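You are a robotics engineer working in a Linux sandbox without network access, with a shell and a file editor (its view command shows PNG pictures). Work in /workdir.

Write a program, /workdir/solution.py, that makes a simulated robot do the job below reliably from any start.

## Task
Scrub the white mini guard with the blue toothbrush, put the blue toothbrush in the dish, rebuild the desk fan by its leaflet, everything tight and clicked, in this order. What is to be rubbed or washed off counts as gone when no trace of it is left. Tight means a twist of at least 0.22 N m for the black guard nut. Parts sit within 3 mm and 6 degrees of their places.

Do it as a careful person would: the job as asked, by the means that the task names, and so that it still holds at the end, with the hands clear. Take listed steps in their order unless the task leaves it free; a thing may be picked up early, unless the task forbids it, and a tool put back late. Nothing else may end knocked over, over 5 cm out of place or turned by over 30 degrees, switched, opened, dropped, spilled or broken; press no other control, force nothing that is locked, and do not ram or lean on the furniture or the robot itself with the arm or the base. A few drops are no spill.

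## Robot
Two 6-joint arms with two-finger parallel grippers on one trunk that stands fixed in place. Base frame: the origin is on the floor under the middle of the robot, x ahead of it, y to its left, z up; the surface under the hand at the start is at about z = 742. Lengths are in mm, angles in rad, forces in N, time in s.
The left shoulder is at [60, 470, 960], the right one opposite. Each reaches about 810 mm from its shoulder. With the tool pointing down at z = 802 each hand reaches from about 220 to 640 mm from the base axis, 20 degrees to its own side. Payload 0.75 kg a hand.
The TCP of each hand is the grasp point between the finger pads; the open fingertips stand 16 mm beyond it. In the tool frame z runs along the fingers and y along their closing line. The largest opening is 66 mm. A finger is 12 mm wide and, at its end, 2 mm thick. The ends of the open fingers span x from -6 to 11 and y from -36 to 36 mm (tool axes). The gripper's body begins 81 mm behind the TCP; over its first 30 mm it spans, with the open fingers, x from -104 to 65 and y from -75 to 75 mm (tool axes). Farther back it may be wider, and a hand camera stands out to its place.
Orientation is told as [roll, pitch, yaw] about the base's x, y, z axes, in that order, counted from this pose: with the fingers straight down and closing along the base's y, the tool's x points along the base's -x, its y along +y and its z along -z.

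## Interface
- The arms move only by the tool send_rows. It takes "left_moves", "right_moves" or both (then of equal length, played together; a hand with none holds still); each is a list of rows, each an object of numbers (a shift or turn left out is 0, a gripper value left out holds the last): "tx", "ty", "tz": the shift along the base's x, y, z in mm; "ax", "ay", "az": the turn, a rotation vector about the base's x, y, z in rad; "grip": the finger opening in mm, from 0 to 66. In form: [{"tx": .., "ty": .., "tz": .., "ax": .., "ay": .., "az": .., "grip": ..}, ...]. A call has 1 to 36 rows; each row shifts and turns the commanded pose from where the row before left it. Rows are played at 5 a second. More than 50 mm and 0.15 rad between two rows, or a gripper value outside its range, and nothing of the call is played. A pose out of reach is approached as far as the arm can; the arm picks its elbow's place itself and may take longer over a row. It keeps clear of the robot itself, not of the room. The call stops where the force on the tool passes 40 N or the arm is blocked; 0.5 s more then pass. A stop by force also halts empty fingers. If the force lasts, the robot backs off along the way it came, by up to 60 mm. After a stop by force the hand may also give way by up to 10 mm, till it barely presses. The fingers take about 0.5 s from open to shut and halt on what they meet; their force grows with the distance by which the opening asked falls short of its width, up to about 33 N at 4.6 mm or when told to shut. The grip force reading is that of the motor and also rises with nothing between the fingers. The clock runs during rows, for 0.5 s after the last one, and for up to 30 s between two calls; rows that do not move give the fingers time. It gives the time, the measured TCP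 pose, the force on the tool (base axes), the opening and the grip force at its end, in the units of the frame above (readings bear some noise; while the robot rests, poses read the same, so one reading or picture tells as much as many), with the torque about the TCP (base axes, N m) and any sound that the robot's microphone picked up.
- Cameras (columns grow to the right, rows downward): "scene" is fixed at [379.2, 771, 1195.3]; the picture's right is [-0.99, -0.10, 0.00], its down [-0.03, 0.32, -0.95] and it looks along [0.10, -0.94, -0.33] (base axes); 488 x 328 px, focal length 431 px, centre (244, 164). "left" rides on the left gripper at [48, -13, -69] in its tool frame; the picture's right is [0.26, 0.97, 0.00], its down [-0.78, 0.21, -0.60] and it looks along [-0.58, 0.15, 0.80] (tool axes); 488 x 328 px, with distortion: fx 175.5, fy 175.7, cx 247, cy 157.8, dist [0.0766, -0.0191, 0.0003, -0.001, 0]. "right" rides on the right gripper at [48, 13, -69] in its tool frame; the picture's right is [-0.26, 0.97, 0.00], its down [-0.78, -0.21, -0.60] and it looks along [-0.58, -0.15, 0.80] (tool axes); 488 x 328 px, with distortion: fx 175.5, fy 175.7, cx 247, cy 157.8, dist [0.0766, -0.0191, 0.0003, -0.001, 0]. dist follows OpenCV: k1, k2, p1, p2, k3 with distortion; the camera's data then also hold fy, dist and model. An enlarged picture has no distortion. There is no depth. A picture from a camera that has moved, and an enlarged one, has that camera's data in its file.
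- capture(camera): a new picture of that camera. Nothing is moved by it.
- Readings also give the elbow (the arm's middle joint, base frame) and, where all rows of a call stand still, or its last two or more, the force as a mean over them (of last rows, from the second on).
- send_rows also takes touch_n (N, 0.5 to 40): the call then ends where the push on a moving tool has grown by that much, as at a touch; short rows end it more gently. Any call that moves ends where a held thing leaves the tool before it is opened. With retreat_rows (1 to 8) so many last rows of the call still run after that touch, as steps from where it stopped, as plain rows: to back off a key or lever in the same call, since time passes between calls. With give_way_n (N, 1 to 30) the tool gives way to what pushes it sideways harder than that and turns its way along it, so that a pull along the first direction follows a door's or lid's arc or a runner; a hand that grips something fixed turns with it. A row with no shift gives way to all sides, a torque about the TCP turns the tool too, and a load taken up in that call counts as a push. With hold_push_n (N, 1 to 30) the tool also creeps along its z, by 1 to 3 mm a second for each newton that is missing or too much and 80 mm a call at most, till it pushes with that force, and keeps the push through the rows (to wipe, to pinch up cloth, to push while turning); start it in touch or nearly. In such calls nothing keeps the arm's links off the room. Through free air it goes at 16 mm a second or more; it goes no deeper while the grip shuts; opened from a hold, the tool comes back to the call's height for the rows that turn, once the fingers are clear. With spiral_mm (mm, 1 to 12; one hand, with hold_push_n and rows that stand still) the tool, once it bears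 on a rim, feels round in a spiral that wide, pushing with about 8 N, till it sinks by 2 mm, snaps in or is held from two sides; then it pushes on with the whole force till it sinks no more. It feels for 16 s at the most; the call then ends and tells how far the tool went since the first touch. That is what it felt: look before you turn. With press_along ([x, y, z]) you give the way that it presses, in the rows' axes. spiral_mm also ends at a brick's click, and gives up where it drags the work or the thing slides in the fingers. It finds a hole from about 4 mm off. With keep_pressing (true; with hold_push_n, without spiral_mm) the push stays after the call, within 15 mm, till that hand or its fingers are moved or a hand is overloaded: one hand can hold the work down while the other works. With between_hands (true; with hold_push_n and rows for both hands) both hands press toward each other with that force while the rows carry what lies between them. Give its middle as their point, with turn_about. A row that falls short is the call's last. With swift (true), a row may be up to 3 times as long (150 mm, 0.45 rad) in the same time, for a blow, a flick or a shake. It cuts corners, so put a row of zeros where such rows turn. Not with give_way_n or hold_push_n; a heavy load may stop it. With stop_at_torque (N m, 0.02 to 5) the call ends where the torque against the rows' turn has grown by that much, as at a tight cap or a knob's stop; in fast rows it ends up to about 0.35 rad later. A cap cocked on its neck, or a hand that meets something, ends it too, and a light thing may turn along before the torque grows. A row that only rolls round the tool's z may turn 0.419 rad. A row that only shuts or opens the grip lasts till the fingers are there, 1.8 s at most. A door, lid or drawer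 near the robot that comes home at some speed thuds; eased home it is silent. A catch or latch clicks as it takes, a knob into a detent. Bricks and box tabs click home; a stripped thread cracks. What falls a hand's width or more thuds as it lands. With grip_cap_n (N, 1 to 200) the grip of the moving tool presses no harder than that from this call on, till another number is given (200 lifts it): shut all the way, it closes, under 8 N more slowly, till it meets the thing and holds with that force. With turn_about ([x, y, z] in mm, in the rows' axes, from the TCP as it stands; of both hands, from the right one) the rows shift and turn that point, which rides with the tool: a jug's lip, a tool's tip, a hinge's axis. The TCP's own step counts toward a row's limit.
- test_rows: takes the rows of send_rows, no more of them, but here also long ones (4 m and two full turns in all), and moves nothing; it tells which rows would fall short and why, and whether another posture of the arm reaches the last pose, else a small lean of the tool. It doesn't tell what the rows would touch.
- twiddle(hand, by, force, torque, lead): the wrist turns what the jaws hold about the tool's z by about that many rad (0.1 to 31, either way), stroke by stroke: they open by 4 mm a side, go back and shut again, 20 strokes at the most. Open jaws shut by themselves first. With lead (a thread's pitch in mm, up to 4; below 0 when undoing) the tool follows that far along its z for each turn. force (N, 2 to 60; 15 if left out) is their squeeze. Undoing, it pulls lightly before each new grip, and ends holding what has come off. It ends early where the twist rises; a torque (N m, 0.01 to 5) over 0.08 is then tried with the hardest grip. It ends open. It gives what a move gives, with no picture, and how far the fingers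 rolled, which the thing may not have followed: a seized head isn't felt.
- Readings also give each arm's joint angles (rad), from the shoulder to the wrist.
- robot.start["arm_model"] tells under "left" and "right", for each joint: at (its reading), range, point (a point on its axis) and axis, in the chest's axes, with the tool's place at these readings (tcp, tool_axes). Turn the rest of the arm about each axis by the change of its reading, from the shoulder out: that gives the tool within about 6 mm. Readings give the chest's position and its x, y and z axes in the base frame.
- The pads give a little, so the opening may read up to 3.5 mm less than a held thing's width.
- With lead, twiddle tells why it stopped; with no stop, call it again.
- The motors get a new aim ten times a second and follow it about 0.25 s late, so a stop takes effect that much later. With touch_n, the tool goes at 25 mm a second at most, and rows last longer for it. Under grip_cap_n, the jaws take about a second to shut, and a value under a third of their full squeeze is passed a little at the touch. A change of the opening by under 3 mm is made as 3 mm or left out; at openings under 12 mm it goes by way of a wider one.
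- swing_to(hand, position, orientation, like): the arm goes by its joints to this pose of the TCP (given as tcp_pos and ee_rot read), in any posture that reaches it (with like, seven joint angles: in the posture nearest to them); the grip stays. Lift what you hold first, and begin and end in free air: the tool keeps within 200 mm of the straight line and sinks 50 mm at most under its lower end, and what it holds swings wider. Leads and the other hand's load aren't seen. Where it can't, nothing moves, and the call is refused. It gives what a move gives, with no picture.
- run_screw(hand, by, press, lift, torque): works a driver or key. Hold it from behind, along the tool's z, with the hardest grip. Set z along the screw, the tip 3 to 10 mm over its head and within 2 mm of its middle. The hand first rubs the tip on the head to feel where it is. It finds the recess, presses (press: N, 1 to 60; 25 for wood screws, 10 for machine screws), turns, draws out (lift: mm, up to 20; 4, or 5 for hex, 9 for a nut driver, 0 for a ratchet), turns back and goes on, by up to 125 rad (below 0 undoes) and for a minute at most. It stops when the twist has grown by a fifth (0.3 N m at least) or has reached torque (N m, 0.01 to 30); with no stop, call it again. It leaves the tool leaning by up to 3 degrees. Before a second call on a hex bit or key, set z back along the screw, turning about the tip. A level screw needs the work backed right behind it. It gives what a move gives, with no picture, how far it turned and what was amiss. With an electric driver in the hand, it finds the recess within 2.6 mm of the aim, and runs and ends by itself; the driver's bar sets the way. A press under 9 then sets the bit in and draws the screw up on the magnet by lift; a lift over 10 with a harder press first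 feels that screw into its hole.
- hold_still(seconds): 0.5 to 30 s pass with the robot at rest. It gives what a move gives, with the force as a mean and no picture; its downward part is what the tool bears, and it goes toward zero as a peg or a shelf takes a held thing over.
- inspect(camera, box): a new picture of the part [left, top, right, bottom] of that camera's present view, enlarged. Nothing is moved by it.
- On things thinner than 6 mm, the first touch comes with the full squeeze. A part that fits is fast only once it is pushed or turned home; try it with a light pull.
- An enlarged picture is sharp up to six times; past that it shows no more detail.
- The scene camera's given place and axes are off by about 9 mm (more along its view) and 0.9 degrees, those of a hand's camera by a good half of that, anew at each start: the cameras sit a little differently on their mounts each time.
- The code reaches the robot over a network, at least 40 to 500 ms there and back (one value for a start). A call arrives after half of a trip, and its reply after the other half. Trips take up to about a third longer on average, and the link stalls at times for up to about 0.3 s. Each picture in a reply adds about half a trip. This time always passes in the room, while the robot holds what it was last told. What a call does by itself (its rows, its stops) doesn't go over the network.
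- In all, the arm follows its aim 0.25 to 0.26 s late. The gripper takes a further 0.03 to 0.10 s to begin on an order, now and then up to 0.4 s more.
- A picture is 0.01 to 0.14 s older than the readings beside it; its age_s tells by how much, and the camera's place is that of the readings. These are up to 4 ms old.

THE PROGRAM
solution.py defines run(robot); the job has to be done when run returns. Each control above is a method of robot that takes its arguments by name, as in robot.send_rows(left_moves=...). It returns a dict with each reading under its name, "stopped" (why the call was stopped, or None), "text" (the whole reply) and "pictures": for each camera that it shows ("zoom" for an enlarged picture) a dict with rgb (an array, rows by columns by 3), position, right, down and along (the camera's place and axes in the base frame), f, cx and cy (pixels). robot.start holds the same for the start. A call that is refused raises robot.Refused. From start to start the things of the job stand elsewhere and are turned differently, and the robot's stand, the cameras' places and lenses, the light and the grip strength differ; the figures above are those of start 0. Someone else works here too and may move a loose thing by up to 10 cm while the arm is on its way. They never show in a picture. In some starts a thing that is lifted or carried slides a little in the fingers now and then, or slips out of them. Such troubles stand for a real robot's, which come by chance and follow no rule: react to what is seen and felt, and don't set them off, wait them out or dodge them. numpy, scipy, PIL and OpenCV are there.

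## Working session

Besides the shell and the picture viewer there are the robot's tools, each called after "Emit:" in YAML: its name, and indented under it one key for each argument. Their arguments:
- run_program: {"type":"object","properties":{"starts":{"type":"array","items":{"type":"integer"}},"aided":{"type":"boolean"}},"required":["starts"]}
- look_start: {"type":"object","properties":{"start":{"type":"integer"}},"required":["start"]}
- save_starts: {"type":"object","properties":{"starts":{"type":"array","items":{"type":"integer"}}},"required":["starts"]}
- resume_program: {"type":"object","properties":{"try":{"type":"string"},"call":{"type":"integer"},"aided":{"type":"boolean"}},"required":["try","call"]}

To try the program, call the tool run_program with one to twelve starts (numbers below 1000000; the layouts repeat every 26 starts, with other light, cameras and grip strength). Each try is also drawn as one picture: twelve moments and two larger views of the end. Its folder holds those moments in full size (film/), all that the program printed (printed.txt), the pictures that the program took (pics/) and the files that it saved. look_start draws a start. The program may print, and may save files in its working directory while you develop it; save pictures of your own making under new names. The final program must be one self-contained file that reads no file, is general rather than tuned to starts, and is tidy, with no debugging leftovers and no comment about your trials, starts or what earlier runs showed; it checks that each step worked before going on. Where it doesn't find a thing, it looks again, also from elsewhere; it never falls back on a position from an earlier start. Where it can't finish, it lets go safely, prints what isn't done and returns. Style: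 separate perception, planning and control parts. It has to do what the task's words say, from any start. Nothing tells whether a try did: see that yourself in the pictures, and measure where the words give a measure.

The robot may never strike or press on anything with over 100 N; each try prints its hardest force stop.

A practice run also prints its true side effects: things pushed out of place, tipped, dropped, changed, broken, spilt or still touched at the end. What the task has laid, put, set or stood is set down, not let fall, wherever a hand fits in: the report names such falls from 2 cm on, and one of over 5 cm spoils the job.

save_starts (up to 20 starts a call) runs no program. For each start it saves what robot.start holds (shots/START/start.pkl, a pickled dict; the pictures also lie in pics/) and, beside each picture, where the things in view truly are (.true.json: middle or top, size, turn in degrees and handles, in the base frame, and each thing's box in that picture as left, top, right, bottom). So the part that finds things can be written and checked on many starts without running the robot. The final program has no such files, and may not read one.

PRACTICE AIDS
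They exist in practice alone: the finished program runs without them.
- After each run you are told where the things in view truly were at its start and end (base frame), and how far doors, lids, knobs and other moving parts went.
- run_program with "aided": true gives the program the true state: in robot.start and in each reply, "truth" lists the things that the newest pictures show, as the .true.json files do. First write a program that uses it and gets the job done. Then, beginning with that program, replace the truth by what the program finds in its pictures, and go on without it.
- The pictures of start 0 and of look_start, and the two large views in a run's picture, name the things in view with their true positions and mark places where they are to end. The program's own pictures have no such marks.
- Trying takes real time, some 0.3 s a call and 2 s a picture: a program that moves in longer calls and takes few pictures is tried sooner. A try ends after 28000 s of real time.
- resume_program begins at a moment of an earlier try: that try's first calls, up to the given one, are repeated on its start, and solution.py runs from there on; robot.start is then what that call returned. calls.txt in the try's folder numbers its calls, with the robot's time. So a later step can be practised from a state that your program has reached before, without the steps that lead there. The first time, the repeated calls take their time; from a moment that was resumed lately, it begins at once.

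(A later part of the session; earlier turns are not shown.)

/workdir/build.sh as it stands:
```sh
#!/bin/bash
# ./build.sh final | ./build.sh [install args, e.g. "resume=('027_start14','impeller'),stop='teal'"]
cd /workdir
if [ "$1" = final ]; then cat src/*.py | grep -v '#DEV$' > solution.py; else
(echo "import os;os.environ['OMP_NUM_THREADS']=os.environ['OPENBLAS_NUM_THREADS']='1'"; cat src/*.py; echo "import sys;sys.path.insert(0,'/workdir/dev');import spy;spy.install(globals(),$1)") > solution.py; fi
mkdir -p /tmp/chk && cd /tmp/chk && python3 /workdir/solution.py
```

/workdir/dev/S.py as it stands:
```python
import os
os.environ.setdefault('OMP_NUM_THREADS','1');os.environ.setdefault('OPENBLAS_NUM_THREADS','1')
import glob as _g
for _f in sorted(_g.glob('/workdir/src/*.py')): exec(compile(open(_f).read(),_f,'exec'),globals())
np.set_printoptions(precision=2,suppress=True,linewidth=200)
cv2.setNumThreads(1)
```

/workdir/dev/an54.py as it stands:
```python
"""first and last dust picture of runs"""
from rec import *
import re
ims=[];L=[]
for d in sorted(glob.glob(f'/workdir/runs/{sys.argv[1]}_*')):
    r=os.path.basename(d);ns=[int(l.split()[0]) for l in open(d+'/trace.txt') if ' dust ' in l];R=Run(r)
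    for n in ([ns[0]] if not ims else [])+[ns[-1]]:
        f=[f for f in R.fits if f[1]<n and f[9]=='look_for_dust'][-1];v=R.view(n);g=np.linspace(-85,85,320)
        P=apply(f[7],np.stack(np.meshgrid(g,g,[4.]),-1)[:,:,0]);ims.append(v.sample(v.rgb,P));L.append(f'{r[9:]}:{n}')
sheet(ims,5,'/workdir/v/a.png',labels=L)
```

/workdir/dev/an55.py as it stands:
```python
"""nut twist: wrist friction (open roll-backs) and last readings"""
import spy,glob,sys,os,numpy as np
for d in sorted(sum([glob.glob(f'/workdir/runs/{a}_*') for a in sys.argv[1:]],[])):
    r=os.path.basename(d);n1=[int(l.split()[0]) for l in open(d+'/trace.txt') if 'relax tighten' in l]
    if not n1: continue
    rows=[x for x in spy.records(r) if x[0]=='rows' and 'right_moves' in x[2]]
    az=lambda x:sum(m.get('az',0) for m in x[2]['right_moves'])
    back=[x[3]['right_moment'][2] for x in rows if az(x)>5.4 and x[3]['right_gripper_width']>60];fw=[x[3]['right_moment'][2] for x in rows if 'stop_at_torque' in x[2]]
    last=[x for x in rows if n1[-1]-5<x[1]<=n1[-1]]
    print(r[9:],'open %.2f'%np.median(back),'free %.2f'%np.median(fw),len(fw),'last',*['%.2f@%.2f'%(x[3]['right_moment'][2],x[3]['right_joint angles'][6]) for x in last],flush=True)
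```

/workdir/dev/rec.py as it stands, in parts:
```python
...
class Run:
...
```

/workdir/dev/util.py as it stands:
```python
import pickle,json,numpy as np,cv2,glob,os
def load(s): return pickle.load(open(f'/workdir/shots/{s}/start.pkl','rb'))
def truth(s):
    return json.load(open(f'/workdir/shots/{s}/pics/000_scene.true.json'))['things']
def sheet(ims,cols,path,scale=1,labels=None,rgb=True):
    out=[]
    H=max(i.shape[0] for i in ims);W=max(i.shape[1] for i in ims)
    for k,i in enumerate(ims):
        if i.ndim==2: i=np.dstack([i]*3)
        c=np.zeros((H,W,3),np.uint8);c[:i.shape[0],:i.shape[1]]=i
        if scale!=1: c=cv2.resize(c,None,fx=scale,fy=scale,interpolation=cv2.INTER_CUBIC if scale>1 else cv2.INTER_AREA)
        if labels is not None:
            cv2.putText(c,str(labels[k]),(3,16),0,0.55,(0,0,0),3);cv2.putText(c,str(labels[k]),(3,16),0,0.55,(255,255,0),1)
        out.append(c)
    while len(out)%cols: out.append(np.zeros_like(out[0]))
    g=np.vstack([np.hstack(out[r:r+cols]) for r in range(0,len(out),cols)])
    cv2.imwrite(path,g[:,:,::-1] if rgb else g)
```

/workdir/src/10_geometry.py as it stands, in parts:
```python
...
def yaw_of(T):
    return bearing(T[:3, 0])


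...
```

Emit:
resume_program:
  try: "069_start201"
  call: 788

```text
start 201: the program ran to its end; ended at 1855 s after 147 calls; force stops 0; side effects: none; picture: runs/070_start201/film.png
truly, at the start (base frame, mm): blue toothbrush middle [479.0, -236.0, 759.0], turned -180.0 degrees; white mini guard middle [416.0, 162.0, 769.0], turned -84.0 degrees; dish top [325.0, -121.0, 746.0], turned -90.0 degrees; teal front guard middle [675.0, -111.0, 765.0], turned -180.0 degrees; black guard nut middle [617.0, 301.0, 749.0], turned 94.0 degrees; yellow impeller middle [661.0, 140.0, 762.0], turned 113.0 degrees; orange rim cap middle [525.0, 15.0, 750.0], turned 49.0 degrees; orange rim cap middle [387.0, -186.0, 750.0], turned 120.0 degrees; rotor middle [565.0, 371.0, 820.0], turned 90.0 degrees; yellow shaft cap middle [368.0, 351.0, 753.0], turned 90.0 degrees; front motor shield middle [450.0, 381.0, 756.0], turned -90.0 degrees; brass thumb nut middle [315.0, 350.0, 749.0], turned 90.0 degrees; white thermal fuse middle [368.0, 406.0, 754.0], turned -90.0 degrees; dish middle [325.0, -121.0, 748.0], turned -90.0 degrees; brass thumb nut middle [315.0, 402.0, 749.0], turned 90.0 degrees; drilled block middle [565.0, 371.0, 764.0], turned 90.0 degrees
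truly, at the end (base frame, mm): blue toothbrush middle [335.0, -119.0, 752.0], turned 84.0 degrees; white mini guard middle [445.0, -95.0, 864.0], turned -90.0 degrees; dish top [325.0, -121.0, 746.0], turned -90.0 degrees; teal front guard middle [445.0, -95.0, 898.0], turned 91.0 degrees; black guard nut middle [445.0, -96.0, 846.0], turned -60.0 degrees; yellow impeller middle [448.0, -93.0, 877.0], turned 91.0 degrees; orange rim cap middle [332.0, -96.0, 887.0], turned -19.0 degrees; brass thumb nut middle [315.0, 454.0, 749.0], turned 90.0 degrees; brass thumb nut middle [315.0, 402.0, 749.0], turned 90.0 degrees; black capacitor middle [377.0, 468.0, 757.0], turned -90.0 degrees; brass thumb nut middle [315.0, 506.0, 749.0], turned 90.0 degrees; white thermal fuse middle [368.0, 406.0, 754.0], turned -90.0 degrees; brass thumb nut middle [315.0, 350.0, 749.0], turned 90.0 degrees; yellow shaft cap middle [368.0, 351.0, 753.0], turned 90.0 degrees; blue bearing cover middle [380.0, 554.0, 754.0], turned 90.0 degrees; brown plug middle [475.0, -479.0, 770.0], turned 90.0 degrees
```

```bash
cd /workdir; cat runs/070_start201/printed.txt | tail -8; cat /tmp/dry.txt | cut -c1-170; cat dev/sm.py
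```

```text
0 blR4 wwworR10 orR10 whR0 nuL11 nuR1 yeL16 yeR0 teR2 orR2 orR3  970s/16
1 whL0 blR3 wwwwworR12 orR11 whR0 nuL4 yeL3 teR11 orR5 orR3  1033s/23
2 whL0 blR3 wwwworR12 orR11 whR1 nuL3 yeL5 teR13 orR5 orR3  993s/24
3 whL0 blR7 wwwworL22 orR11 whL0 nuL2 yeL2 teR16 orL16 orR9 orR3 {'r:white:mounttea': 2} 1065s/23
4 whL0 blR11 wwwwwhR0 nuL2 yeL1 teR21 teL2 orL19 orR9 orL6  1044s/24
5 blR4 wwwnuR37 orR10 orR11 whR0 nuR1 yeL22 yeR0 teR2 orR2 orR3 {'l:fix:scrubwhi': 2} 973s/16
6 whL0 blR3 wwwworR14 orR11 whR0 nuL3 yeL5 teR8 orR5 orR3 {'r:motor:mounttea': -1, 'r:white:mounttea': 2} 973s/14
7 whL0 blR4 wwworR15 orR17 whR0 nuL9 nuR1 yeL32 yeR1 teR12 orR4 orR3  1038s/22
8 whL0 blR3 wwwworR10 orR26 whR0 nuL5 yeL6 teR1 orR2 orR3 {'r:motor:clearsma': 1} 994s/17
9 whL0 blR3 wwwworR12 orR11 whL0 nuL3 yeL5 teR11 orR5 orR3  992s/23
10 whL0 blR4 wwworR10 whR0 nuL10 nuR1 yeL17 yeR0 teR2 orL9 orR2 orR3  1013s/17
11 whL0 blR3 wwwwnuR22 orR11 whL0 nuR1 yeL6 teR1 orL11 orR2 orR3  1029s/19
12 whL0 blR3 wwwworR14 orL17 whL2 nuL3 yeL4 teR11 orR5 orR3  1012s/24
13 blR3 wwwworR10 orR10 whR1 nuL5 yeL6 teR1 orR2 orR3  957s/16
14 whL0 blR3 wworR13 orR13 whR1 nuL9 nuR1 yeL14 yeR0 teR2 orR2 orR3  966s/17
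15 whL0 blR3 wwworR10 whL0 nuL5 yeL6 teR1 orR2 orL11 orR3  971s/17
16 blR3 wwwnuR22 orR10 whR0 nuR1 yeL6 teR1 orR2 orR8  911s/15
17 whL0 blR16 wwwwwworL21 orR13 whR0 nuL2 yeL2 teR15 orL16 orR9 orR3 {'r:white:mounttea': 2} 1129s/25
18 blR3 wwworR10 orR10 whR0 nuL10 nuR1 yeL18 yeR1 teR2 orR2 orR3  978s/17
19 whL0 blR3 wwwworR10 whR0 nuL3 yeL4 teR11 orL16 orR5 orR3  996s/23
20 blR3 wwworR26 whR0 nuL5 yeL6 teR1 orL10 orR2 orR3 {'r:motor:clearsma': 3} 928s/16
21 whL0 blR4 wwwworL44 whR0 nuL3 yeL5 teR11 orL15 orR6 orL9  1021s/24
22 whL0 blR3 wwwnuR22 orR10 whR0 nuR1 yeL13 yeR0 teR1 orL10 orR2 orR3  994s/18
23 whL0 blR3 wwwworR12 orR11 whL1 nuL3 yeL3 teR11 orR5 orR3  995s/22
24 whL0 blR4 wwwworL15 whL0 nuL3 yeL5 teR11 orL12 orR5 orR3  1028s/24
25 whL0 blR3 wwwworR12 orR12 whR0 nuL3 yeL5 teR9 orR5 orR3  990s/16
"""summary of runs: steps, troubles, stops"""
import sys,glob,re
for f in sorted(glob.glob(f'/workdir/runs/{sys.argv[1]}*/trace.txt')):
    L=open(f).read().split('\n');print('#',f.split('/')[-2],'L%d'%(int(f.split('start')[1].split('/')[0])%26),'rubs',sum('   rub' in l for l in L),'holds',sum('turn_in_place' in l for l in L),'steps',*[l.split()[0] for l in L if '=====' in l])
    for i,l in enumerate(L):
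        if 'CRASH' in l: print('\n'.join(L[i:])[-700:])
        elif '!!' in l or '**' in l and 'None snap' not in l and 'torque grew' not in l:
            l=re.sub(r'Trying to (\w+)[^:]*:',r'\1:',l).replace('; the commanded pose is now the measured one','').replace('send_rows ','').replace('stopped in ','').replace(' (the readings are from after the stop)','').replace(' the ',' ').replace(' None','')
            print('  ',l[:110])
```

```bash
cd /workdir; grep -n "teal" runs/069_start195/trace.txt | cut -c1-190 | tail -32; grep "white" runs/069_start195/trace.txt | tail -4 | cut -c1-190
```

```text
5:76 101   fit teal best_match 0.70/0.7 at [ 630.1 -159.   743.1] d 0.1 1.0 1.1 /-0 4 2
162:648 1270 ===== mount the teal guard cpu 55
163:648 1270 pick teal front guard right cost 1 lean 0.45 [ 630.1 -159.   743.1] -> [ 400.1 -144.2  875.6]
164:653 1277   fit teal pick 0.18/0.3 at [ 624.5 -160.8  743.2] d -5.6 -1.7 0.2 /3 -3 -24
165:653 1277 !! Trying to mount the teal guard: the teal front guard is not where it was.
168:683 1347    examined teal front guard 0.84 [ 604.8 -108.   743.4] yaw -1.59 roll -0.00 tilt 0.01
169:683 1347 pick teal front guard right cost 3 lean 0.45 [ 604.8 -108.   743.4] -> [ 400.1 -144.2  875.6]
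170:688 1355   fit teal pick 0.87/0.4 at [ 604.6 -107.5  743.4] d -0.1 0.5 0.1 /-2 -1 0
171:691 1359   fit teal take 0.95/0.4 at [ 604.7 -107.7  743.4] d 0.1 -0.2 -0.0 /-0 -0 0
175:703 1384   held teal 0.85 at [ 398.9 -143.4  903.8] d -0.6 1.2 -0.1 /-2 4 -2
178:710 1394   held teal 0.85 at [ 399.8 -144.8  875.7] d 0.3 -0.4 0.2 /-9 -5 0
180:719 1408   fit teal measure 0.75/0.4 at [ 399.4 -144.6  875.9] d -0.4 0.2 0.2 /4 6 6
181:719 1408 !! Trying to mount the teal guard: the teal front guard does not sit in its place.
183:721 1412 pick teal front guard right cost 0 lean 0.01 [ 399.4 -144.6  875.9] -> [ 400.1 -144.2  875.6]
184:725 1416   fit teal pick 0.92/0.9 at [ 399.5 -144.8  875.5] d 0.2 -0.1 -0.3 /-2 0 -0
185:727 1419   fit teal take 0.90/0.9 at [ 399.4 -144.6  875.6] d -0.2 0.2 0.0 /-2 1 1
189:738 1434   held teal 0.84 at [ 398.9 -144.8  906.2] d 0.2 0.2 0.9 /-2 2 -3
192:743 1441   held teal 0.79 at [ 400.5 -144.3  875.4] d -0.2 0.3 -0.1 /3 -3 -7
194:752 1456   fit teal measure 0.84/0.7 at [ 400.4 -144.7  875.8] d -0.1 -0.5 0.4 /-2 2 7
433 877   held white 0.88 at [ 399.7 -144.4  838.8] d -1.2 0.0 1.2 /18 3 7
443 893   fit white measure 0.94/0.9 at [ 400.1 -144.3  837.5] d 0.4 0.2 -1.3 /-19 0 8
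580 1158   fit white measure 0.94/0.9 at [ 400.5 -145.5  838. ] d 0.4 -1.2 0.6 /-4 2 1
588 1176   fit white measure 0.94/0.9 at [ 400.1 -144.4  837.6] d -0.3 1.1 -0.5 /3 -2 -1
```

```bash
cd /workdir/dev; W=400 C=4 python3 rec.py 069_start195 683 688 691 703 710 719; cat > /tmp/t.py <<'E'
from rec import *
R=Run('069_start195')
for n in (683,688,691,703,710,719,725):
    F=[f for f in R.fits if f[1]==n]
    print(n,[('%.2f'%yaw_of(f[7]),'%.2f'%f[8]) for f in F][:14], len(F[0]))
E
python3 - < /tmp/t.py
```

```text
683 [('-1.59', '0.86'), ('-1.59', '0.85'), ('-1.59', '0.84'), ('-1.59', '0.84'), ('-1.59', '0.84'), ('-1.59', '0.84'), ('-1.59', '0.84')] 10
688 [('-1.59', '0.87')] 10
691 [('-1.59', '0.95')] 10
703 [('-3.12', '0.85')] 10
710 [('-3.12', '0.85')] 10
719 [('-3.11', '0.75')] 10
725 [('0.36', '0.92')] 10
```

View /workdir/v/a.png

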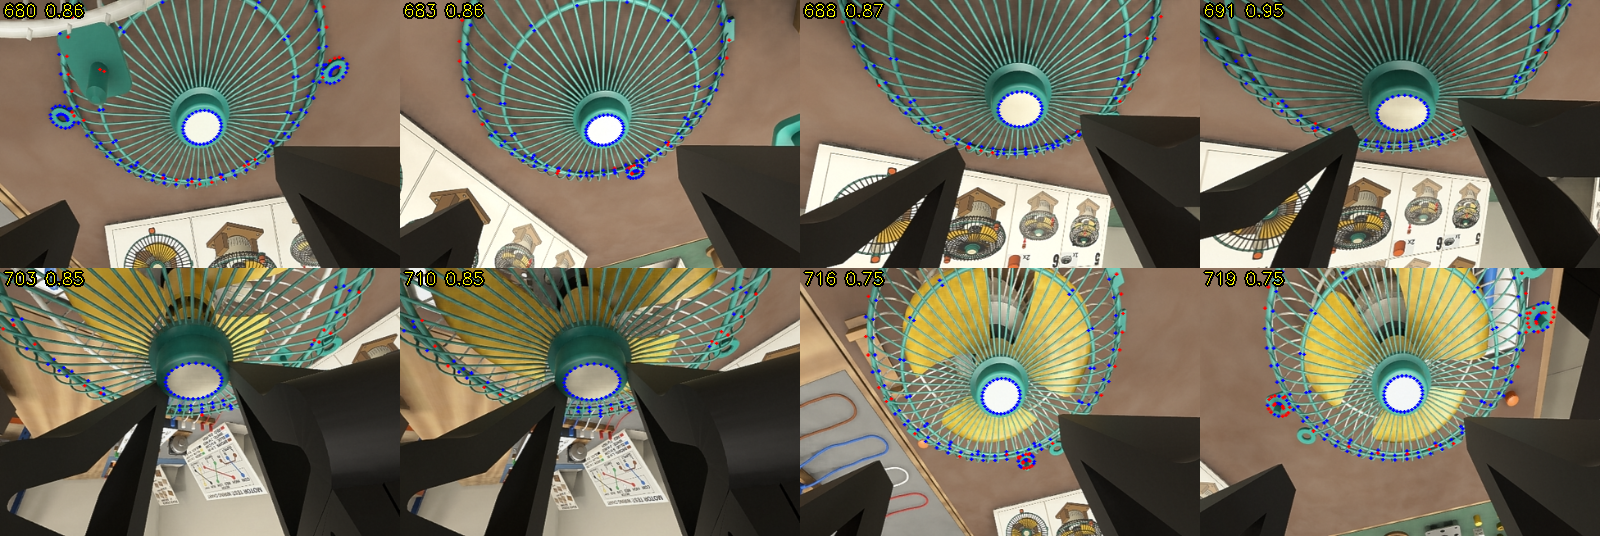

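```bash
cd /workdir; ./build.sh troubles=8
```

```text
(no output)
```

Emit:
run_program:
  starts: [204,205,206,207,208,209,212,213,214,215,216,217]

```text
start 204: the program ran to its end; ended at 1842 s after 1050 calls; force stops 0; side effects: none; picture: runs/071_start204/film.png
truly, at the start (base frame, mm): blue toothbrush middle [425.0, -346.0, 759.0], turned -179.0 degrees; white mini guard middle [384.0, 85.0, 769.0], turned -81.0 degrees; dish top [275.0, -221.0, 746.0], turned -90.0 degrees; teal front guard middle [624.0, -207.0, 765.0], turned 180.0 degrees; black guard nut middle [406.0, -106.0, 749.0], turned -178.0 degrees; yellow impeller middle [631.0, 61.0, 762.0], turned 111.0 degrees; orange rim cap middle [618.0, 196.0, 750.0], turned -63.0 degrees; orange rim cap middle [470.0, -88.0, 750.0], turned -175.0 degrees; yellow shaft cap middle [318.0, 251.0, 753.0], turned 90.0 degrees; brass thumb nut middle [265.0, 250.0, 749.0], turned 90.0 degrees; front motor shield middle [400.0, 281.0, 756.0], turned -90.0 degrees; white thermal fuse middle [318.0, 306.0, 754.0], turned -90.0 degrees; rotor middle [515.0, 271.0, 820.0], turned 90.0 degrees; dish middle [275.0, -221.0, 748.0], turned -90.0 degrees; brass thumb nut middle [265.0, 302.0, 749.0], turned 90.0 degrees; drilled block middle [515.0, 271.0, 764.0], turned 90.0 degrees
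truly, at the end (base frame, mm): blue toothbrush middle [281.0, -219.0, 752.0], turned 86.0 degrees; white mini guard middle [395.0, -195.0, 864.0], turned 90.0 degrees; dish top [275.0, -221.0, 746.0], turned -90.0 degrees; teal front guard middle [396.0, -195.0, 898.0], turned -90.0 degrees; black guard nut middle [395.0, -196.0, 846.0], turned 135.0 degrees; yellow impeller middle [394.0, -192.0, 877.0], turned 143.0 degrees; orange rim cap middle [508.0, -195.0, 887.0], turned -150.0 degrees; orange rim cap middle [282.0, -195.0, 887.0], turned 152.0 degrees; brass thumb nut middle [265.0, 406.0, 749.0], turned 90.0 degrees; brass thumb nut middle [265.0, 354.0, 749.0], turned 90.0 degrees; rear motor frame middle [440.0, 466.0, 796.0], turned -90.0 degrees; white thermal fuse middle [318.0, 306.0, 754.0], turned -90.0 degrees; brass thumb nut middle [265.0, 302.0, 749.0], turned 90.0 degrees; brush rest middle [396.0, -347.0, 752.0], turned -89.0 degrees; brown lead middle [443.0, -486.0, 751.0]; front motor shield middle [400.0, 281.0, 756.0], turned -90.0 degrees

start 205: the program ran to its end; ended at 1416 s after 914 calls; force stops 0; side effects: none; picture: runs/071_start205/film.png
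truly, at the start (base frame, mm): blue toothbrush middle [469.0, -244.0, 759.0], turned 179.0 degrees; white mini guard middle [387.0, 156.0, 769.0], turned -87.0 degrees; dish top [325.0, -121.0, 746.0], turned -90.0 degrees; teal front guard middle [675.0, -111.0, 765.0], turned -180.0 degrees; black guard nut middle [651.0, 304.0, 749.0], turned 124.0 degrees; yellow impeller middle [633.0, 150.0, 762.0], turned -88.0 degrees; orange rim cap middle [538.0, -166.0, 750.0], turned 167.0 degrees; orange rim cap middle [426.0, -191.0, 750.0], turned -28.0 degrees; dish middle [325.0, -121.0, 748.0], turned -90.0 degrees; brush rest middle [440.0, -243.0, 752.0], turned -91.0 degrees; yellow shaft cap middle [368.0, 351.0, 753.0], turned 90.0 degrees; brass thumb nut middle [315.0, 350.0, 749.0], turned 90.0 degrees; front motor shield middle [450.0, 381.0, 756.0], turned -90.0 degrees; white thermal fuse middle [368.0, 406.0, 754.0], turned -90.0 degrees; rotor middle [565.0, 371.0, 820.0], turned 90.0 degrees; brass thumb nut middle [315.0, 402.0, 749.0], turned 90.0 degrees
truly, at the end (base frame, mm): blue toothbrush middle [328.0, -119.0, 752.0], turned 87.0 degrees; white mini guard middle [445.0, -96.0, 864.0], turned -90.0 degrees; dish top [325.0, -121.0, 746.0], turned -90.0 degrees; teal front guard middle [446.0, -96.0, 898.0], turned 90.0 degrees; black guard nut middle [445.0, -96.0, 846.0], turned -25.0 degrees; yellow impeller middle [441.0, -98.0, 877.0], turned -112.0 degrees; orange rim cap middle [332.0, -96.0, 887.0], turned -80.0 degrees; orange rim cap middle [558.0, -96.0, 887.0], turned -90.0 degrees; brass thumb nut middle [315.0, 402.0, 749.0], turned 90.0 degrees; black capacitor middle [377.0, 468.0, 757.0], turned -90.0 degrees; white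 thermal fuse middle [368.0, 406.0, 754.0], turned -90.0 degrees; yellow shaft cap middle [368.0, 351.0, 753.0], turned 90.0 degrees; blue bearing cover middle [380.0, 554.0, 754.0], turned 90.0 degrees; brown plug middle [475.0, -479.0, 770.0], turned 90.0 degrees; front motor shield middle [450.0, 381.0, 756.0], turned -90.0 degrees; brown plug middle [511.0, -479.0, 770.0], turned 90.0 degrees

start 206: the program ran to its end; ended at 1528 s after 839 calls; force stops 0; side effects: none; picture: runs/071_start206/film.png
truly, at the start (base frame, mm): blue toothbrush middle [501.0, -244.0, 759.0], turned -179.0 degrees; white mini guard middle [397.0, 166.0, 769.0], turned 80.0 degrees; dish top [325.0, -121.0, 746.0], turned -90.0 degrees; teal front guard middle [675.0, -111.0, 765.0], turned -180.0 degrees; black guard nut middle [579.0, 225.0, 749.0], turned 87.0 degrees; yellow impeller middle [687.0, 176.0, 762.0], turned 96.0 degrees; orange rim cap middle [607.0, 298.0, 750.0], turned -112.0 degrees; orange rim cap middle [503.0, -3.0, 750.0], turned -61.0 degrees; dish middle [325.0, -121.0, 748.0], turned -90.0 degrees; yellow shaft cap middle [368.0, 351.0, 753.0], turned 90.0 degrees; brush rest middle [472.0, -244.0, 752.0], turned -89.0 degrees; brass thumb nut middle [315.0, 350.0, 749.0], turned 90.0 degrees; front motor shield middle [450.0, 381.0, 756.0], turned -90.0 degrees; white thermal fuse middle [368.0, 406.0, 754.0], turned -90.0 degrees; brass thumb nut middle [315.0, 402.0, 749.0], turned 90.0 degrees; rotor middle [565.0, 371.0, 820.0], turned 90.0 degrees
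truly, at the end (base frame, mm): blue toothbrush middle [333.0, -117.0, 752.0], turned 85.0 degrees; white mini guard middle [445.0, -95.0, 864.0], turned -89.0 degrees; dish top [325.0, -121.0, 746.0], turned -90.0 degrees; teal front guard middle [446.0, -95.0, 898.0], turned 91.0 degrees; black guard nut middle [445.0, -96.0, 846.0], turned -31.0 degrees; yellow impeller middle [449.0, -94.0, 877.0], turned 66.0 degrees; orange rim cap middle [558.0, -94.0, 887.0], turned 163.0 degrees; orange rim cap middle [332.0, -96.0, 887.0], turned -1.0 degrees; brass thumb nut middle [315.0, 402.0, 749.0], turned 90.0 degrees; black capacitor middle [377.0, 468.0, 757.0], turned -90.0 degrees; white thermal fuse middle [368.0, 406.0, 754.0], turned -90.0 degrees; brass thumb nut middle [315.0, 350.0, 749.0], turned 90.0 degrees; yellow shaft cap middle [368.0, 351.0, 753.0], turned 90.0 degrees; blue bearing cover middle [380.0, 554.0, 754.0], turned 90.0 degrees; brown plug middle [475.0, -479.0, 770.0], turned 90.0 degrees; front motor shield middle [450.0, 381.0, 756.0], turned -90.0 degrees

start 207: the program ran to its end; ended at 1250 s after 747 calls; force stops 0; side effects: none; picture: runs/071_start207/film.png
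truly, at the start (base frame, mm): blue toothbrush middle [479.0, -236.0, 759.0], turned -180.0 degrees; white mini guard middle [409.0, 155.0, 769.0], turned -95.0 degrees; dish top [325.0, -121.0, 746.0], turned -90.0 degrees; teal front guard middle [663.0, -109.0, 765.0], turned 179.0 degrees; black guard nut middle [579.0, 298.0, 749.0], turned 97.0 degrees; yellow impeller middle [661.0, 128.0, 762.0], turned 101.0 degrees; orange rim cap middle [388.0, -3.0, 750.0], turned 149.0 degrees; orange rim cap middle [429.0, 4.0, 750.0], turned 161.0 degrees; dish middle [325.0, -121.0, 748.0], turned -90.0 degrees; brush rest middle [450.0, -236.0, 752.0], turned -90.0 degrees; brass thumb nut middle [315.0, 350.0, 749.0], turned 90.0 degrees; yellow shaft cap middle [368.0, 351.0, 753.0], turned 90.0 degrees; brass thumb nut middle [315.0, 402.0, 749.0], turned 90.0 degrees; white thermal fuse middle [368.0, 406.0, 754.0], turned -90.0 degrees; front motor shield middle [450.0, 381.0, 756.0], turned -90.0 degrees; rotor middle [565.0, 371.0, 820.0], turned 90.0 degrees
truly, at the end (base frame, mm): blue toothbrush middle [334.0, -119.0, 752.0], turned 85.0 degrees; white mini guard middle [445.0, -95.0, 864.0], turned -89.0 degrees; dish top [325.0, -121.0, 746.0], turned -90.0 degrees; teal front guard middle [445.0, -95.0, 898.0], turned 92.0 degrees; black guard nut middle [445.0, -96.0, 846.0], turned 1.0 degrees; yellow impeller middle [449.0, -94.0, 877.0], turned 78.0 degrees; orange rim cap middle [558.0, -93.0, 887.0], turned 55.0 degrees; orange rim cap middle [332.0, -98.0, 887.0], turned -6.0 degrees; brass thumb nut middle [315.0, 402.0, 749.0], turned 90.0 degrees; white thermal fuse middle [368.0, 406.0, 754.0], turned -90.0 degrees; brass thumb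 nut middle [315.0, 350.0, 749.0], turned 90.0 degrees; yellow shaft cap middle [368.0, 351.0, 753.0], turned 90.0 degrees; brown plug middle [475.0, -479.0, 770.0], turned 90.0 degrees; front motor shield middle [450.0, 381.0, 756.0], turned -90.0 degrees; brown plug middle [511.0, -479.0, 770.0], turned 90.0 degrees; brown lead middle [493.0, -386.0, 751.0]

start 208: the program ran to its end; ended at 1378 s after 834 calls; force stops 0; side effects: none; picture: runs/071_start208/film.png
truly, at the start (base frame, mm): blue toothbrush middle [476.0, -334.0, 759.0], turned -175.0 degrees; white mini guard middle [397.0, 80.0, 769.0], turned -89.0 degrees; dish top [325.0, -221.0, 746.0], turned -90.0 degrees; teal front guard middle [675.0, -211.0, 765.0], turned -180.0 degrees; black guard nut middle [682.0, 174.0, 749.0], turned -88.0 degrees; yellow impeller middle [648.0, 53.0, 762.0], turned 84.0 degrees; orange rim cap middle [534.0, -99.0, 750.0], turned -162.0 degrees; orange rim cap middle [442.0, -86.0, 750.0], turned -86.0 degrees; dish middle [325.0, -221.0, 748.0], turned -90.0 degrees; brass thumb nut middle [315.0, 250.0, 749.0], turned 90.0 degrees; yellow shaft cap middle [368.0, 251.0, 753.0], turned 90.0 degrees; brass thumb nut middle [315.0, 302.0, 749.0], turned 90.0 degrees; white thermal fuse middle [368.0, 306.0, 754.0], turned -90.0 degrees; brush rest middle [447.0, -336.0, 752.0], turned -85.0 degrees; front motor shield middle [450.0, 281.0, 756.0], turned -90.0 degrees; brass thumb nut middle [315.0, 354.0, 749.0], turned 90.0 degrees
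truly, at the end (base frame, mm): blue toothbrush middle [329.0, -218.0, 752.0], turned 88.0 degrees; white mini guard middle [445.0, -196.0, 864.0], turned 90.0 degrees; dish top [325.0, -221.0, 746.0], turned -90.0 degrees; teal front guard middle [445.0, -197.0, 898.0], turned -90.0 degrees; black guard nut middle [445.0, -196.0, 846.0], turned 141.0 degrees; yellow impeller middle [449.0, -198.0, 877.0], turned 12.0 degrees; orange rim cap middle [332.0, -197.0, 887.0], turned -161.0 degrees; orange rim cap middle [558.0, -195.0, 887.0], turned -133.0 degrees; brass thumb nut middle [315.0, 406.0, 749.0], turned 90.0 degrees; black capacitor middle [377.0, 368.0, 757.0], turned -90.0 degrees; brass thumb nut middle [315.0, 354.0, 749.0], turned 90.0 degrees; brass thumb nut middle [315.0, 302.0, 749.0], turned 90.0 degrees; white thermal fuse middle [368.0, 306.0, 754.0], turned -90.0 degrees; brush rest middle [447.0, -336.0, 752.0], turned -85.0 degrees; brown plug middle [475.0, -579.0, 770.0], turned 90.0 degrees; brown lead middle [493.0, -486.0, 751.0]

start 209: the program ran to its end; ended at 1371 s after 891 calls; force stops 0; side effects: none; picture: runs/071_start209/film.png
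truly, at the start (base frame, mm): blue toothbrush middle [470.0, -243.0, 759.0], turned -178.0 degrees; white mini guard middle [409.0, 166.0, 769.0], turned -88.0 degrees; dish top [325.0, -121.0, 746.0], turned -90.0 degrees; teal front guard middle [675.0, -111.0, 765.0], turned -180.0 degrees; black guard nut middle [619.0, 303.0, 749.0], turned -3.0 degrees; yellow impeller middle [641.0, 184.0, 762.0], turned 90.0 degrees; orange rim cap middle [536.0, -181.0, 750.0], turned 6.0 degrees; orange rim cap middle [381.0, 24.0, 750.0], turned 11.0 degrees; yellow shaft cap middle [368.0, 351.0, 753.0], turned 90.0 degrees; dish middle [325.0, -121.0, 748.0], turned -90.0 degrees; brass thumb nut middle [315.0, 350.0, 749.0], turned 90.0 degrees; front motor shield middle [450.0, 381.0, 756.0], turned -90.0 degrees; white thermal fuse middle [368.0, 406.0, 754.0], turned -90.0 degrees; rotor middle [565.0, 371.0, 820.0], turned 90.0 degrees; brass thumb nut middle [315.0, 402.0, 749.0], turned 90.0 degrees; drilled block middle [565.0, 371.0, 764.0], turned 90.0 degrees
truly, at the end (base frame, mm): blue toothbrush middle [334.0, -117.0, 752.0], turned 85.0 degrees; white mini guard middle [444.0, -96.0, 864.0], turned 90.0 degrees; dish top [325.0, -121.0, 746.0], turned -90.0 degrees; teal front guard middle [445.0, -97.0, 898.0], turned -90.0 degrees; black guard nut middle [445.0, -96.0, 846.0], turned -93.0 degrees; yellow impeller middle [448.0, -93.0, 877.0], turned 85.0 degrees; orange rim cap middle [331.0, -96.0, 887.0], turned 131.0 degrees; orange rim cap middle [557.0, -96.0, 887.0], turned -116.0 degrees; black capacitor middle [377.0, 468.0, 757.0], turned -90.0 degrees; white thermal fuse middle [368.0, 406.0, 754.0], turned -90.0 degrees; brass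 thumb nut middle [315.0, 350.0, 749.0], turned 90.0 degrees; yellow shaft cap middle [368.0, 351.0, 753.0], turned 90.0 degrees; blue bearing cover middle [380.0, 554.0, 754.0], turned 90.0 degrees; brown plug middle [475.0, -479.0, 770.0], turned 90.0 degrees; front motor shield middle [450.0, 381.0, 756.0], turned -90.0 degrees; brown plug middle [511.0, -479.0, 770.0], turned 90.0 degrees

start 212: the program ran to its end; ended at 1696 s after 1059 calls; force stops 0; side effects: none; picture: runs/071_start212/film.png
truly, at the start (base frame, mm): blue toothbrush middle [527.0, -200.0, 759.0], turned 179.0 degrees; white mini guard middle [430.0, 225.0, 769.0], turned -91.0 degrees; dish top [325.0, -71.0, 746.0], turned -90.0 degrees; teal front guard middle [662.0, -58.0, 765.0], turned 179.0 degrees; black guard nut middle [607.0, 334.0, 749.0], turned -54.0 degrees; yellow impeller middle [658.0, 193.0, 762.0], turned 97.0 degrees; orange rim cap middle [455.0, 91.0, 750.0], turned -166.0 degrees; orange rim cap middle [675.0, 315.0, 750.0], turned -115.0 degrees; dish middle [325.0, -71.0, 748.0], turned -90.0 degrees; brush rest middle [498.0, -199.0, 752.0], turned -91.0 degrees; brass thumb nut middle [315.0, 400.0, 749.0], turned 90.0 degrees; yellow shaft cap middle [368.0, 401.0, 753.0], turned 90.0 degrees
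truly, at the end (base frame, mm): blue toothbrush middle [332.0, -68.0, 752.0], turned 86.0 degrees; white mini guard middle [445.0, -47.0, 864.0], turned 90.0 degrees; dish top [325.0, -71.0, 746.0], turned -90.0 degrees; teal front guard middle [446.0, -46.0, 898.0], turned -90.0 degrees; black guard nut middle [445.0, -46.0, 846.0], turned -82.0 degrees; yellow impeller middle [449.0, -44.0, 877.0], turned 69.0 degrees; orange rim cap middle [332.0, -46.0, 887.0], turned -165.0 degrees; orange rim cap middle [558.0, -47.0, 887.0], turned 68.0 degrees; brass thumb nut middle [315.0, 400.0, 749.0], turned 90.0 degrees; yellow shaft cap middle [368.0, 401.0, 753.0], turned 90.0 degrees; black capacitor middle [377.0, 518.0, 757.0], turned -90.0 degrees; brown plug middle [475.0, -429.0, 770.0], turned 90.0 degrees; front motor shield middle [450.0, 431.0, 756.0], turned -90.0 degrees; brown lead middle [493.0, -336.0, 751.0]; rotor middle [565.0, 421.0, 820.0], turned 90.0 degrees; rear motor frame middle [490.0, 616.0, 796.0], turned -90.0 degrees

start 213: the program ran to its end; ended at 1306 s after 823 calls; force stops 0; side effects: none; picture: runs/071_start213/film.png
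truly, at the start (base frame, mm): blue toothbrush middle [487.0, -345.0, 759.0], turned -178.0 degrees; white mini guard middle [431.0, 85.0, 769.0], turned -101.0 degrees; dish top [325.0, -221.0, 746.0], turned -90.0 degrees; teal front guard middle [675.0, -211.0, 765.0], turned -180.0 degrees; black guard nut middle [527.0, -152.0, 749.0], turned -168.0 degrees; yellow impeller middle [681.0, 77.0, 762.0], turned 106.0 degrees; orange rim cap middle [433.0, -102.0, 750.0], turned 38.0 degrees; orange rim cap middle [497.0, -85.0, 750.0], turned 21.0 degrees; dish middle [325.0, -221.0, 748.0], turned -90.0 degrees; brush rest middle [458.0, -346.0, 752.0], turned -88.0 degrees; yellow shaft cap middle [368.0, 251.0, 753.0], turned 90.0 degrees; brass thumb nut middle [315.0, 250.0, 749.0], turned 90.0 degrees; brass thumb nut middle [315.0, 302.0, 749.0], turned 90.0 degrees; white thermal fuse middle [368.0, 306.0, 754.0], turned -90.0 degrees; front motor shield middle [450.0, 281.0, 756.0], turned -90.0 degrees; rotor middle [565.0, 271.0, 820.0], turned 90.0 degrees
truly, at the end (base frame, mm): blue toothbrush middle [329.0, -218.0, 752.0], turned 88.0 degrees; white mini guard middle [445.0, -197.0, 864.0], turned 90.0 degrees; dish top [325.0, -221.0, 746.0], turned -90.0 degrees; teal front guard middle [445.0, -197.0, 898.0], turned -89.0 degrees; yellow impeller middle [445.0, -192.0, 877.0], turned 130.0 degrees; orange rim cap middle [558.0, -196.0, 887.0], turned 20.0 degrees; orange rim cap middle [332.0, -197.0, 887.0], turned -177.0 degrees; brass thumb nut middle [315.0, 406.0, 749.0], turned 90.0 degrees; blue bearing cover middle [380.0, 454.0, 754.0], turned 90.0 degrees; brass thumb nut middle [315.0, 354.0, 749.0], turned 90.0 degrees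; black capacitor middle [377.0, 368.0, 757.0], turned -90.0 degrees; brass thumb nut middle [315.0, 302.0, 749.0], turned 90.0 degrees; white thermal fuse middle [368.0, 306.0, 754.0], turned -90.0 degrees; brush rest middle [458.0, -346.0, 752.0], turned -88.0 degrees; brown lead middle [493.0, -486.0, 751.0]; brass thumb nut middle [315.0, 250.0, 749.0], turned 90.0 degrees

start 214: the program ran to its end; ended at 1280 s after 829 calls; force stops 0; side effects: none; picture: runs/071_start214/film.png
truly, at the start (base frame, mm): blue toothbrush middle [479.0, -236.0, 759.0], turned -180.0 degrees; white mini guard middle [397.0, 171.0, 769.0], turned -89.0 degrees; dish top [325.0, -121.0, 746.0], turned -90.0 degrees; teal front guard middle [644.0, -101.0, 765.0], turned -86.0 degrees; black guard nut middle [574.0, 249.0, 749.0], turned -8.0 degrees; yellow impeller middle [650.0, 118.0, 762.0], turned 82.0 degrees; orange rim cap middle [453.0, 34.0, 750.0], turned 147.0 degrees; orange rim cap middle [402.0, -185.0, 750.0], turned 114.0 degrees; dish middle [325.0, -121.0, 748.0], turned -90.0 degrees; brush rest middle [450.0, -236.0, 752.0], turned -90.0 degrees; brass thumb nut middle [315.0, 350.0, 749.0], turned 90.0 degrees; yellow shaft cap middle [368.0, 351.0, 753.0], turned 90.0 degrees; brown lead middle [493.0, -386.0, 751.0]; brass thumb nut middle [315.0, 402.0, 749.0], turned 90.0 degrees; white thermal fuse middle [368.0, 406.0, 754.0], turned -90.0 degrees; front motor shield middle [450.0, 381.0, 756.0], turned -90.0 degrees
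truly, at the end (base frame, mm): blue toothbrush middle [331.0, -118.0, 752.0], turned 87.0 degrees; white mini guard middle [445.0, -97.0, 864.0], turned 90.0 degrees; dish top [325.0, -121.0, 746.0], turned -90.0 degrees; teal front guard middle [445.0, -96.0, 898.0], turned -90.0 degrees; black guard nut middle [445.0, -96.0, 846.0], turned -132.0 degrees; yellow impeller middle [449.0, -95.0, 877.0], turned 59.0 degrees; orange rim cap middle [332.0, -97.0, 887.0], turned -62.0 degrees; orange rim cap middle [558.0, -96.0, 887.0], turned 55.0 degrees; brass thumb nut middle [315.0, 402.0, 749.0], turned 90.0 degrees; white thermal fuse middle [368.0, 406.0, 754.0], turned -90.0 degrees; brass thumb nut middle [315.0, 350.0, 749.0], turned 90.0 degrees; yellow shaft cap middle [368.0, 351.0, 753.0], turned 90.0 degrees; brown plug middle [475.0, -479.0, 770.0], turned 90.0 degrees; front motor shield middle [450.0, 381.0, 756.0], turned -90.0 degrees; brown plug middle [511.0, -479.0, 770.0], turned 90.0 degrees; brown lead middle [493.0, -386.0, 751.0]

start 215: the program ran to its end; ended at 1419 s after 867 calls; force stops 0; side effects: none; picture: runs/071_start215/film.png
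truly, at the start (base frame, mm): blue toothbrush middle [520.0, -301.0, 759.0], turned -178.0 degrees; white mini guard middle [458.0, 44.0, 769.0], turned -91.0 degrees; dish top [375.0, -221.0, 746.0], turned -90.0 degrees; teal front guard middle [725.0, -211.0, 765.0], turned -180.0 degrees; black guard nut middle [545.0, 204.0, 749.0], turned 179.0 degrees; yellow impeller middle [703.0, 92.0, 762.0], turned -23.0 degrees; orange rim cap middle [561.0, -107.0, 750.0], turned 168.0 degrees; orange rim cap middle [592.0, -152.0, 750.0], turned -163.0 degrees; brass thumb nut middle [365.0, 250.0, 749.0], turned 90.0 degrees; yellow shaft cap middle [418.0, 251.0, 753.0], turned 90.0 degrees; brass thumb nut middle [365.0, 302.0, 749.0], turned 90.0 degrees; white thermal fuse middle [418.0, 306.0, 754.0], turned -90.0 degrees; front motor shield middle [500.0, 281.0, 756.0], turned -90.0 degrees; brass thumb nut middle [365.0, 354.0, 749.0], turned 90.0 degrees; dish middle [375.0, -221.0, 748.0], turned -90.0 degrees; black capacitor middle [427.0, 368.0, 757.0], turned -90.0 degrees
truly, at the end (base frame, mm): blue toothbrush middle [383.0, -218.0, 752.0], turned 86.0 degrees; white mini guard middle [495.0, -196.0, 864.0], turned 91.0 degrees; dish top [375.0, -221.0, 746.0], turned -90.0 degrees; teal front guard middle [494.0, -196.0, 898.0], turned 91.0 degrees; black guard nut middle [495.0, -196.0, 846.0], turned 103.0 degrees; yellow impeller middle [499.0, -198.0, 877.0], turned 21.0 degrees; orange rim cap middle [608.0, -195.0, 887.0], turned 14.0 degrees; orange rim cap middle [382.0, -197.0, 887.0], turned -97.0 degrees; brass thumb nut middle [365.0, 406.0, 749.0], turned 90.0 degrees; brass thumb nut middle [365.0, 354.0, 749.0], turned 90.0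 degrees; black capacitor middle [427.0, 368.0, 757.0], turned -90.0 degrees; brass thumb nut middle [365.0, 302.0, 749.0], turned 90.0 degrees; white thermal fuse middle [418.0, 306.0, 754.0], turned -90.0 degrees; brass thumb nut middle [365.0, 250.0, 749.0], turned 90.0 degrees; yellow shaft cap middle [418.0, 251.0, 753.0], turned 90.0 degrees; brown lead middle [543.0, -486.0, 751.0]

start 216: the program ran to its end; ended at 1518 s after 784 calls; force stops 0; side effects: none; picture: runs/071_start216/film.png
truly, at the start (base frame, mm): blue toothbrush middle [426.0, -257.0, 759.0], turned 164.0 degrees; white mini guard middle [371.0, 115.0, 769.0], turned 9.0 degrees; dish top [275.0, -171.0, 746.0], turned -90.0 degrees; teal front guard middle [625.0, -161.0, 765.0], turned -180.0 degrees; black guard nut middle [552.0, 233.0, 749.0], turned -152.0 degrees; yellow impeller middle [606.0, 98.0, 762.0], turned 102.0 degrees; orange rim cap middle [491.0, -184.0, 750.0], turned -148.0 degrees; orange rim cap middle [329.0, -182.0, 750.0], turned 55.0 degrees; dish middle [275.0, -171.0, 748.0], turned -90.0 degrees; brush rest middle [398.0, -249.0, 752.0], turned -106.0 degrees; yellow shaft cap middle [318.0, 301.0, 753.0], turned 90.0 degrees; brass thumb nut middle [265.0, 300.0, 749.0], turned 90.0 degrees; front motor shield middle [400.0, 331.0, 756.0], turned -90.0 degrees; white thermal fuse middle [318.0, 356.0, 754.0], turned -90.0 degrees; rotor middle [515.0, 321.0, 820.0], turned 90.0 degrees; brass thumb nut middle [265.0, 352.0, 749.0], turned 90.0 degrees
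truly, at the end (base frame, mm): blue toothbrush middle [282.0, -167.0, 752.0], turned 87.0 degrees; white mini guard middle [396.0, -146.0, 864.0], turned 90.0 degrees; dish top [275.0, -171.0, 746.0], turned -90.0 degrees; teal front guard middle [397.0, -146.0, 898.0], turned -90.0 degrees; black guard nut middle [395.0, -146.0, 846.0], turned 73.0 degrees; yellow impeller middle [399.0, -145.0, 877.0], turned 55.0 degrees; orange rim cap middle [283.0, -145.0, 887.0], turned -83.0 degrees; orange rim cap middle [509.0, -146.0, 887.0], turned 13.0 degrees; black capacitor middle [327.0, 418.0, 757.0], turned -90.0 degrees; blue bearing cover middle [330.0, 504.0, 754.0], turned 90.0 degrees; white thermal fuse middle [318.0, 356.0, 754.0], turned -90.0 degrees; brown plug middle [425.0, -529.0, 770.0], turned 90.0 degrees; brass thumb nut middle [265.0, 352.0, 749.0], turned 90.0 degrees; rear motor frame middle [440.0, 516.0, 796.0], turned -90.0 degrees; brown plug middle [461.0, -529.0, 770.0], turned 90.0 degrees; brown lead middle [443.0, -436.0, 751.0]

start 217: the program ran to its end; ended at 1623 s after 1022 calls; force stops 0; side effects: none; picture: runs/071_start217/film.png
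truly, at the start (base frame, mm): blue toothbrush middle [481.0, -247.0, 759.0], turned -178.0 degrees; white mini guard middle [446.0, 147.0, 769.0], turned -90.0 degrees; dish top [325.0, -121.0, 746.0], turned -90.0 degrees; teal front guard middle [675.0, -111.0, 765.0], turned -180.0 degrees; black guard nut middle [636.0, 269.0, 749.0], turned 96.0 degrees; yellow impeller middle [677.0, 136.0, 762.0], turned 102.0 degrees; orange rim cap middle [394.0, 3.0, 750.0], turned -67.0 degrees; orange rim cap middle [400.0, -188.0, 750.0], turned -78.0 degrees; dish middle [325.0, -121.0, 748.0], turned -90.0 degrees; brush rest middle [452.0, -247.0, 752.0], turned -88.0 degrees; brass thumb nut middle [315.0, 350.0, 749.0], turned 90.0 degrees; yellow shaft cap middle [368.0, 351.0, 753.0], turned 90.0 degrees; brass thumb nut middle [315.0, 402.0, 749.0], turned 90.0 degrees; white thermal fuse middle [368.0, 406.0, 754.0], turned -90.0 degrees; front motor shield middle [450.0, 381.0, 756.0], turned -90.0 degrees; brown lead middle [493.0, -386.0, 751.0]
truly, at the end (base frame, mm): blue toothbrush middle [335.0, -119.0, 752.0], turned 83.0 degrees; white mini guard middle [444.0, -95.0, 864.0], turned -90.0 degrees; dish top [325.0, -121.0, 746.0], turned -90.0 degrees; teal front guard middle [444.0, -95.0, 898.0], turned 90.0 degrees; black guard nut middle [445.0, -96.0, 846.0], turned 26.0 degrees; yellow impeller middle [449.0, -94.0, 877.0], turned 74.0 degrees; orange rim cap middle [557.0, -96.0, 887.0], turned -171.0 degrees; orange rim cap middle [331.0, -95.0, 887.0], turned 29.0 degrees; brass thumb nut middle [315.0, 454.0, 749.0], turned 90.0 degrees; brass thumb nut middle [315.0, 402.0, 749.0], turned 90.0 degrees; black capacitor middle [377.0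, 468.0, 757.0], turned -90.0 degrees; brass thumb nut middle [315.0, 506.0, 749.0], turned 90.0 degrees; white thermal fuse middle [368.0, 406.0, 754.0], turned -90.0 degrees; brass thumb nut middle [315.0, 350.0, 749.0], turned 90.0 degrees; yellow shaft cap middle [368.0, 351.0, 753.0], turned 90.0 degrees; blue bearing cover middle [380.0, 554.0, 754.0], turned 90.0 degrees
```

```bash
cd /workdir; cp -r src old/src_071; python3 dev/sm.py 071 | cut -c1-120; grep -L "The job is done" runs/071_*/trace.txt; cd dev; python3 an55.py 071 | cut -c1-120; python3 an54.py 071 | tail -3
```

```text
# 071_start204 L22 rubs 11 holds 6 steps 0 76 563 591 660 700 827 914 950 1018 1048
   296 570 !! scrub: white mini guard is not where it was.
   437 838 ** row 5 (right hand): held thing left tool
   437 838 !! scrub: right hand was stopped: row 5 (right hand): held thing left tool.
   1050 1842 !! The job is done.
# 071_start205 L23 rubs 10 holds 4 steps 0 76 369 397 462 500 642 709 837 878 912
   765 1234 !! mount: teal front guard does not sit in its place.
   800 1278 !! mount: teal front guard does not sit in its place.
   914 1416 !! The job is done.
# 071_start206 L24 rubs 9 holds 5 steps 0 76 386 414 456 497 636 691 731 799 837
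   839 1528 !! The job is done.
# 071_start207 L25 rubs 9 holds 4 steps 0 76 332 359 432 475 606 646 685 715 744
   747 1250 !! The job is done.
# 071_start208 L0 rubs 10 holds 4 steps 0 76 342 370 442 482 648 732 766 800 832
   834 1378 !! The job is done.
# 071_start209 L1 rubs 10 holds 4 steps 0 76 407 435 506 551 686 745 814 850 889
   891 1371 !! The job is done.
# 071_start212 L4 rubs 10 holds 4 steps 0 76 404 431 475 518 669 724 794 1021 1057
   81 114 !! scrub: white mini guard is not where it was.
   885 1497 !! click: orange rim cap has not clicked.
   917 1532 !! click: orange rim cap has not clicked.
   954 1572 !! click: orange rim cap has not clicked.
   989 1609 !! click: orange rim cap has not clicked.
   1059 1696 !! The job is done.
# 071_start213 L5 rubs 9 holds 4 steps 0 76 288 316 425 470 601 687 757 792 821
   692 1113 !! mount: teal front guard is not where it was.
   823 1306 !! The job is done.
# 071_start214 L6 rubs 9 holds 5 steps 0 76 400 428 493 545 681 726 763 795 827
   829 1280 !! The job is done.
# 071_start215 L7 rubs 9 holds 4 steps 0 76 365 393 468 511 671 740 778 833 865
   867 1419 !! The job is done.
# 071_start216 L8 rubs 9 holds 4 steps 0 76 323 351 423 462 596 653 721 751 782
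   659 1298 !! mount: teal front guard is not where it was.
   784 1518 !! The job is done.
# 071_start217 L9 rubs 9 holds 4 steps 0 76 584 612 674 713 848 908 951 988 1020
   81 103 !! scrub: white mini guard is not where it was.
   248 414 ** row 4 (right hand): held thing left tool
   248 414 !! scrub: right hand was stopped: row 4 (right hand): held thing left tool.
   1022 1622 !! The job is done.
204 open 0.01 free 0.01 7 last -0.02@-0.99 0.03@-0.99 0.21@-0.99 0.38@-0.99
205 open 0.01 free 0.04 7 last 0.00@-1.03 0.22@-1.03 0.35@-1.02 0.36@-1.01 0.38@-0.98
206 open -0.01 free 0.05 7 last 0.10@-0.84 0.22@-0.79 0.34@-0.77 0.33@-0.75 0.40@-0.73
207 open -0.01 free 0.04 7 last -0.02@-0.94 0.01@-0.95 0.21@-0.95 0.42@-0.94
208 open -0.01 free 0.05 7 last 0.13@-0.87 0.23@-0.85 0.29@-0.83 0.36@-0.81 0.45@-0.79
209 open 0.00 free 0.02 7 last 0.00@-1.01 0.00@-1.01 0.18@-1.01 0.40@-1.00
212 open 0.00 free 0.03 8 last 0.06@-0.84 0.22@-0.79 0.28@-0.76 0.36@-0.74 0.38@-0.73
213 open -0.02 free 0.03 7 last -0.02@-0.95 0.02@-0.95 0.20@-0.95 0.43@-0.95
214 open 0.03 free 0.03 7 last 0.05@-1.05 0.07@-1.05 0.21@-1.05 0.42@-1.05
215 open -0.01 free 0.03 7 last -0.01@-0.96 -0.01@-0.96 0.18@-0.96 0.38@-0.95
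216 open 0.01 free 0.03 7 last 0.00@-0.98 0.01@-0.99 0.20@-0.99 0.40@-0.98
217 open 0.01 free 0.02 7 last -0.02@-0.95 0.03@-0.95 0.17@-0.95 0.43@-0.95
```

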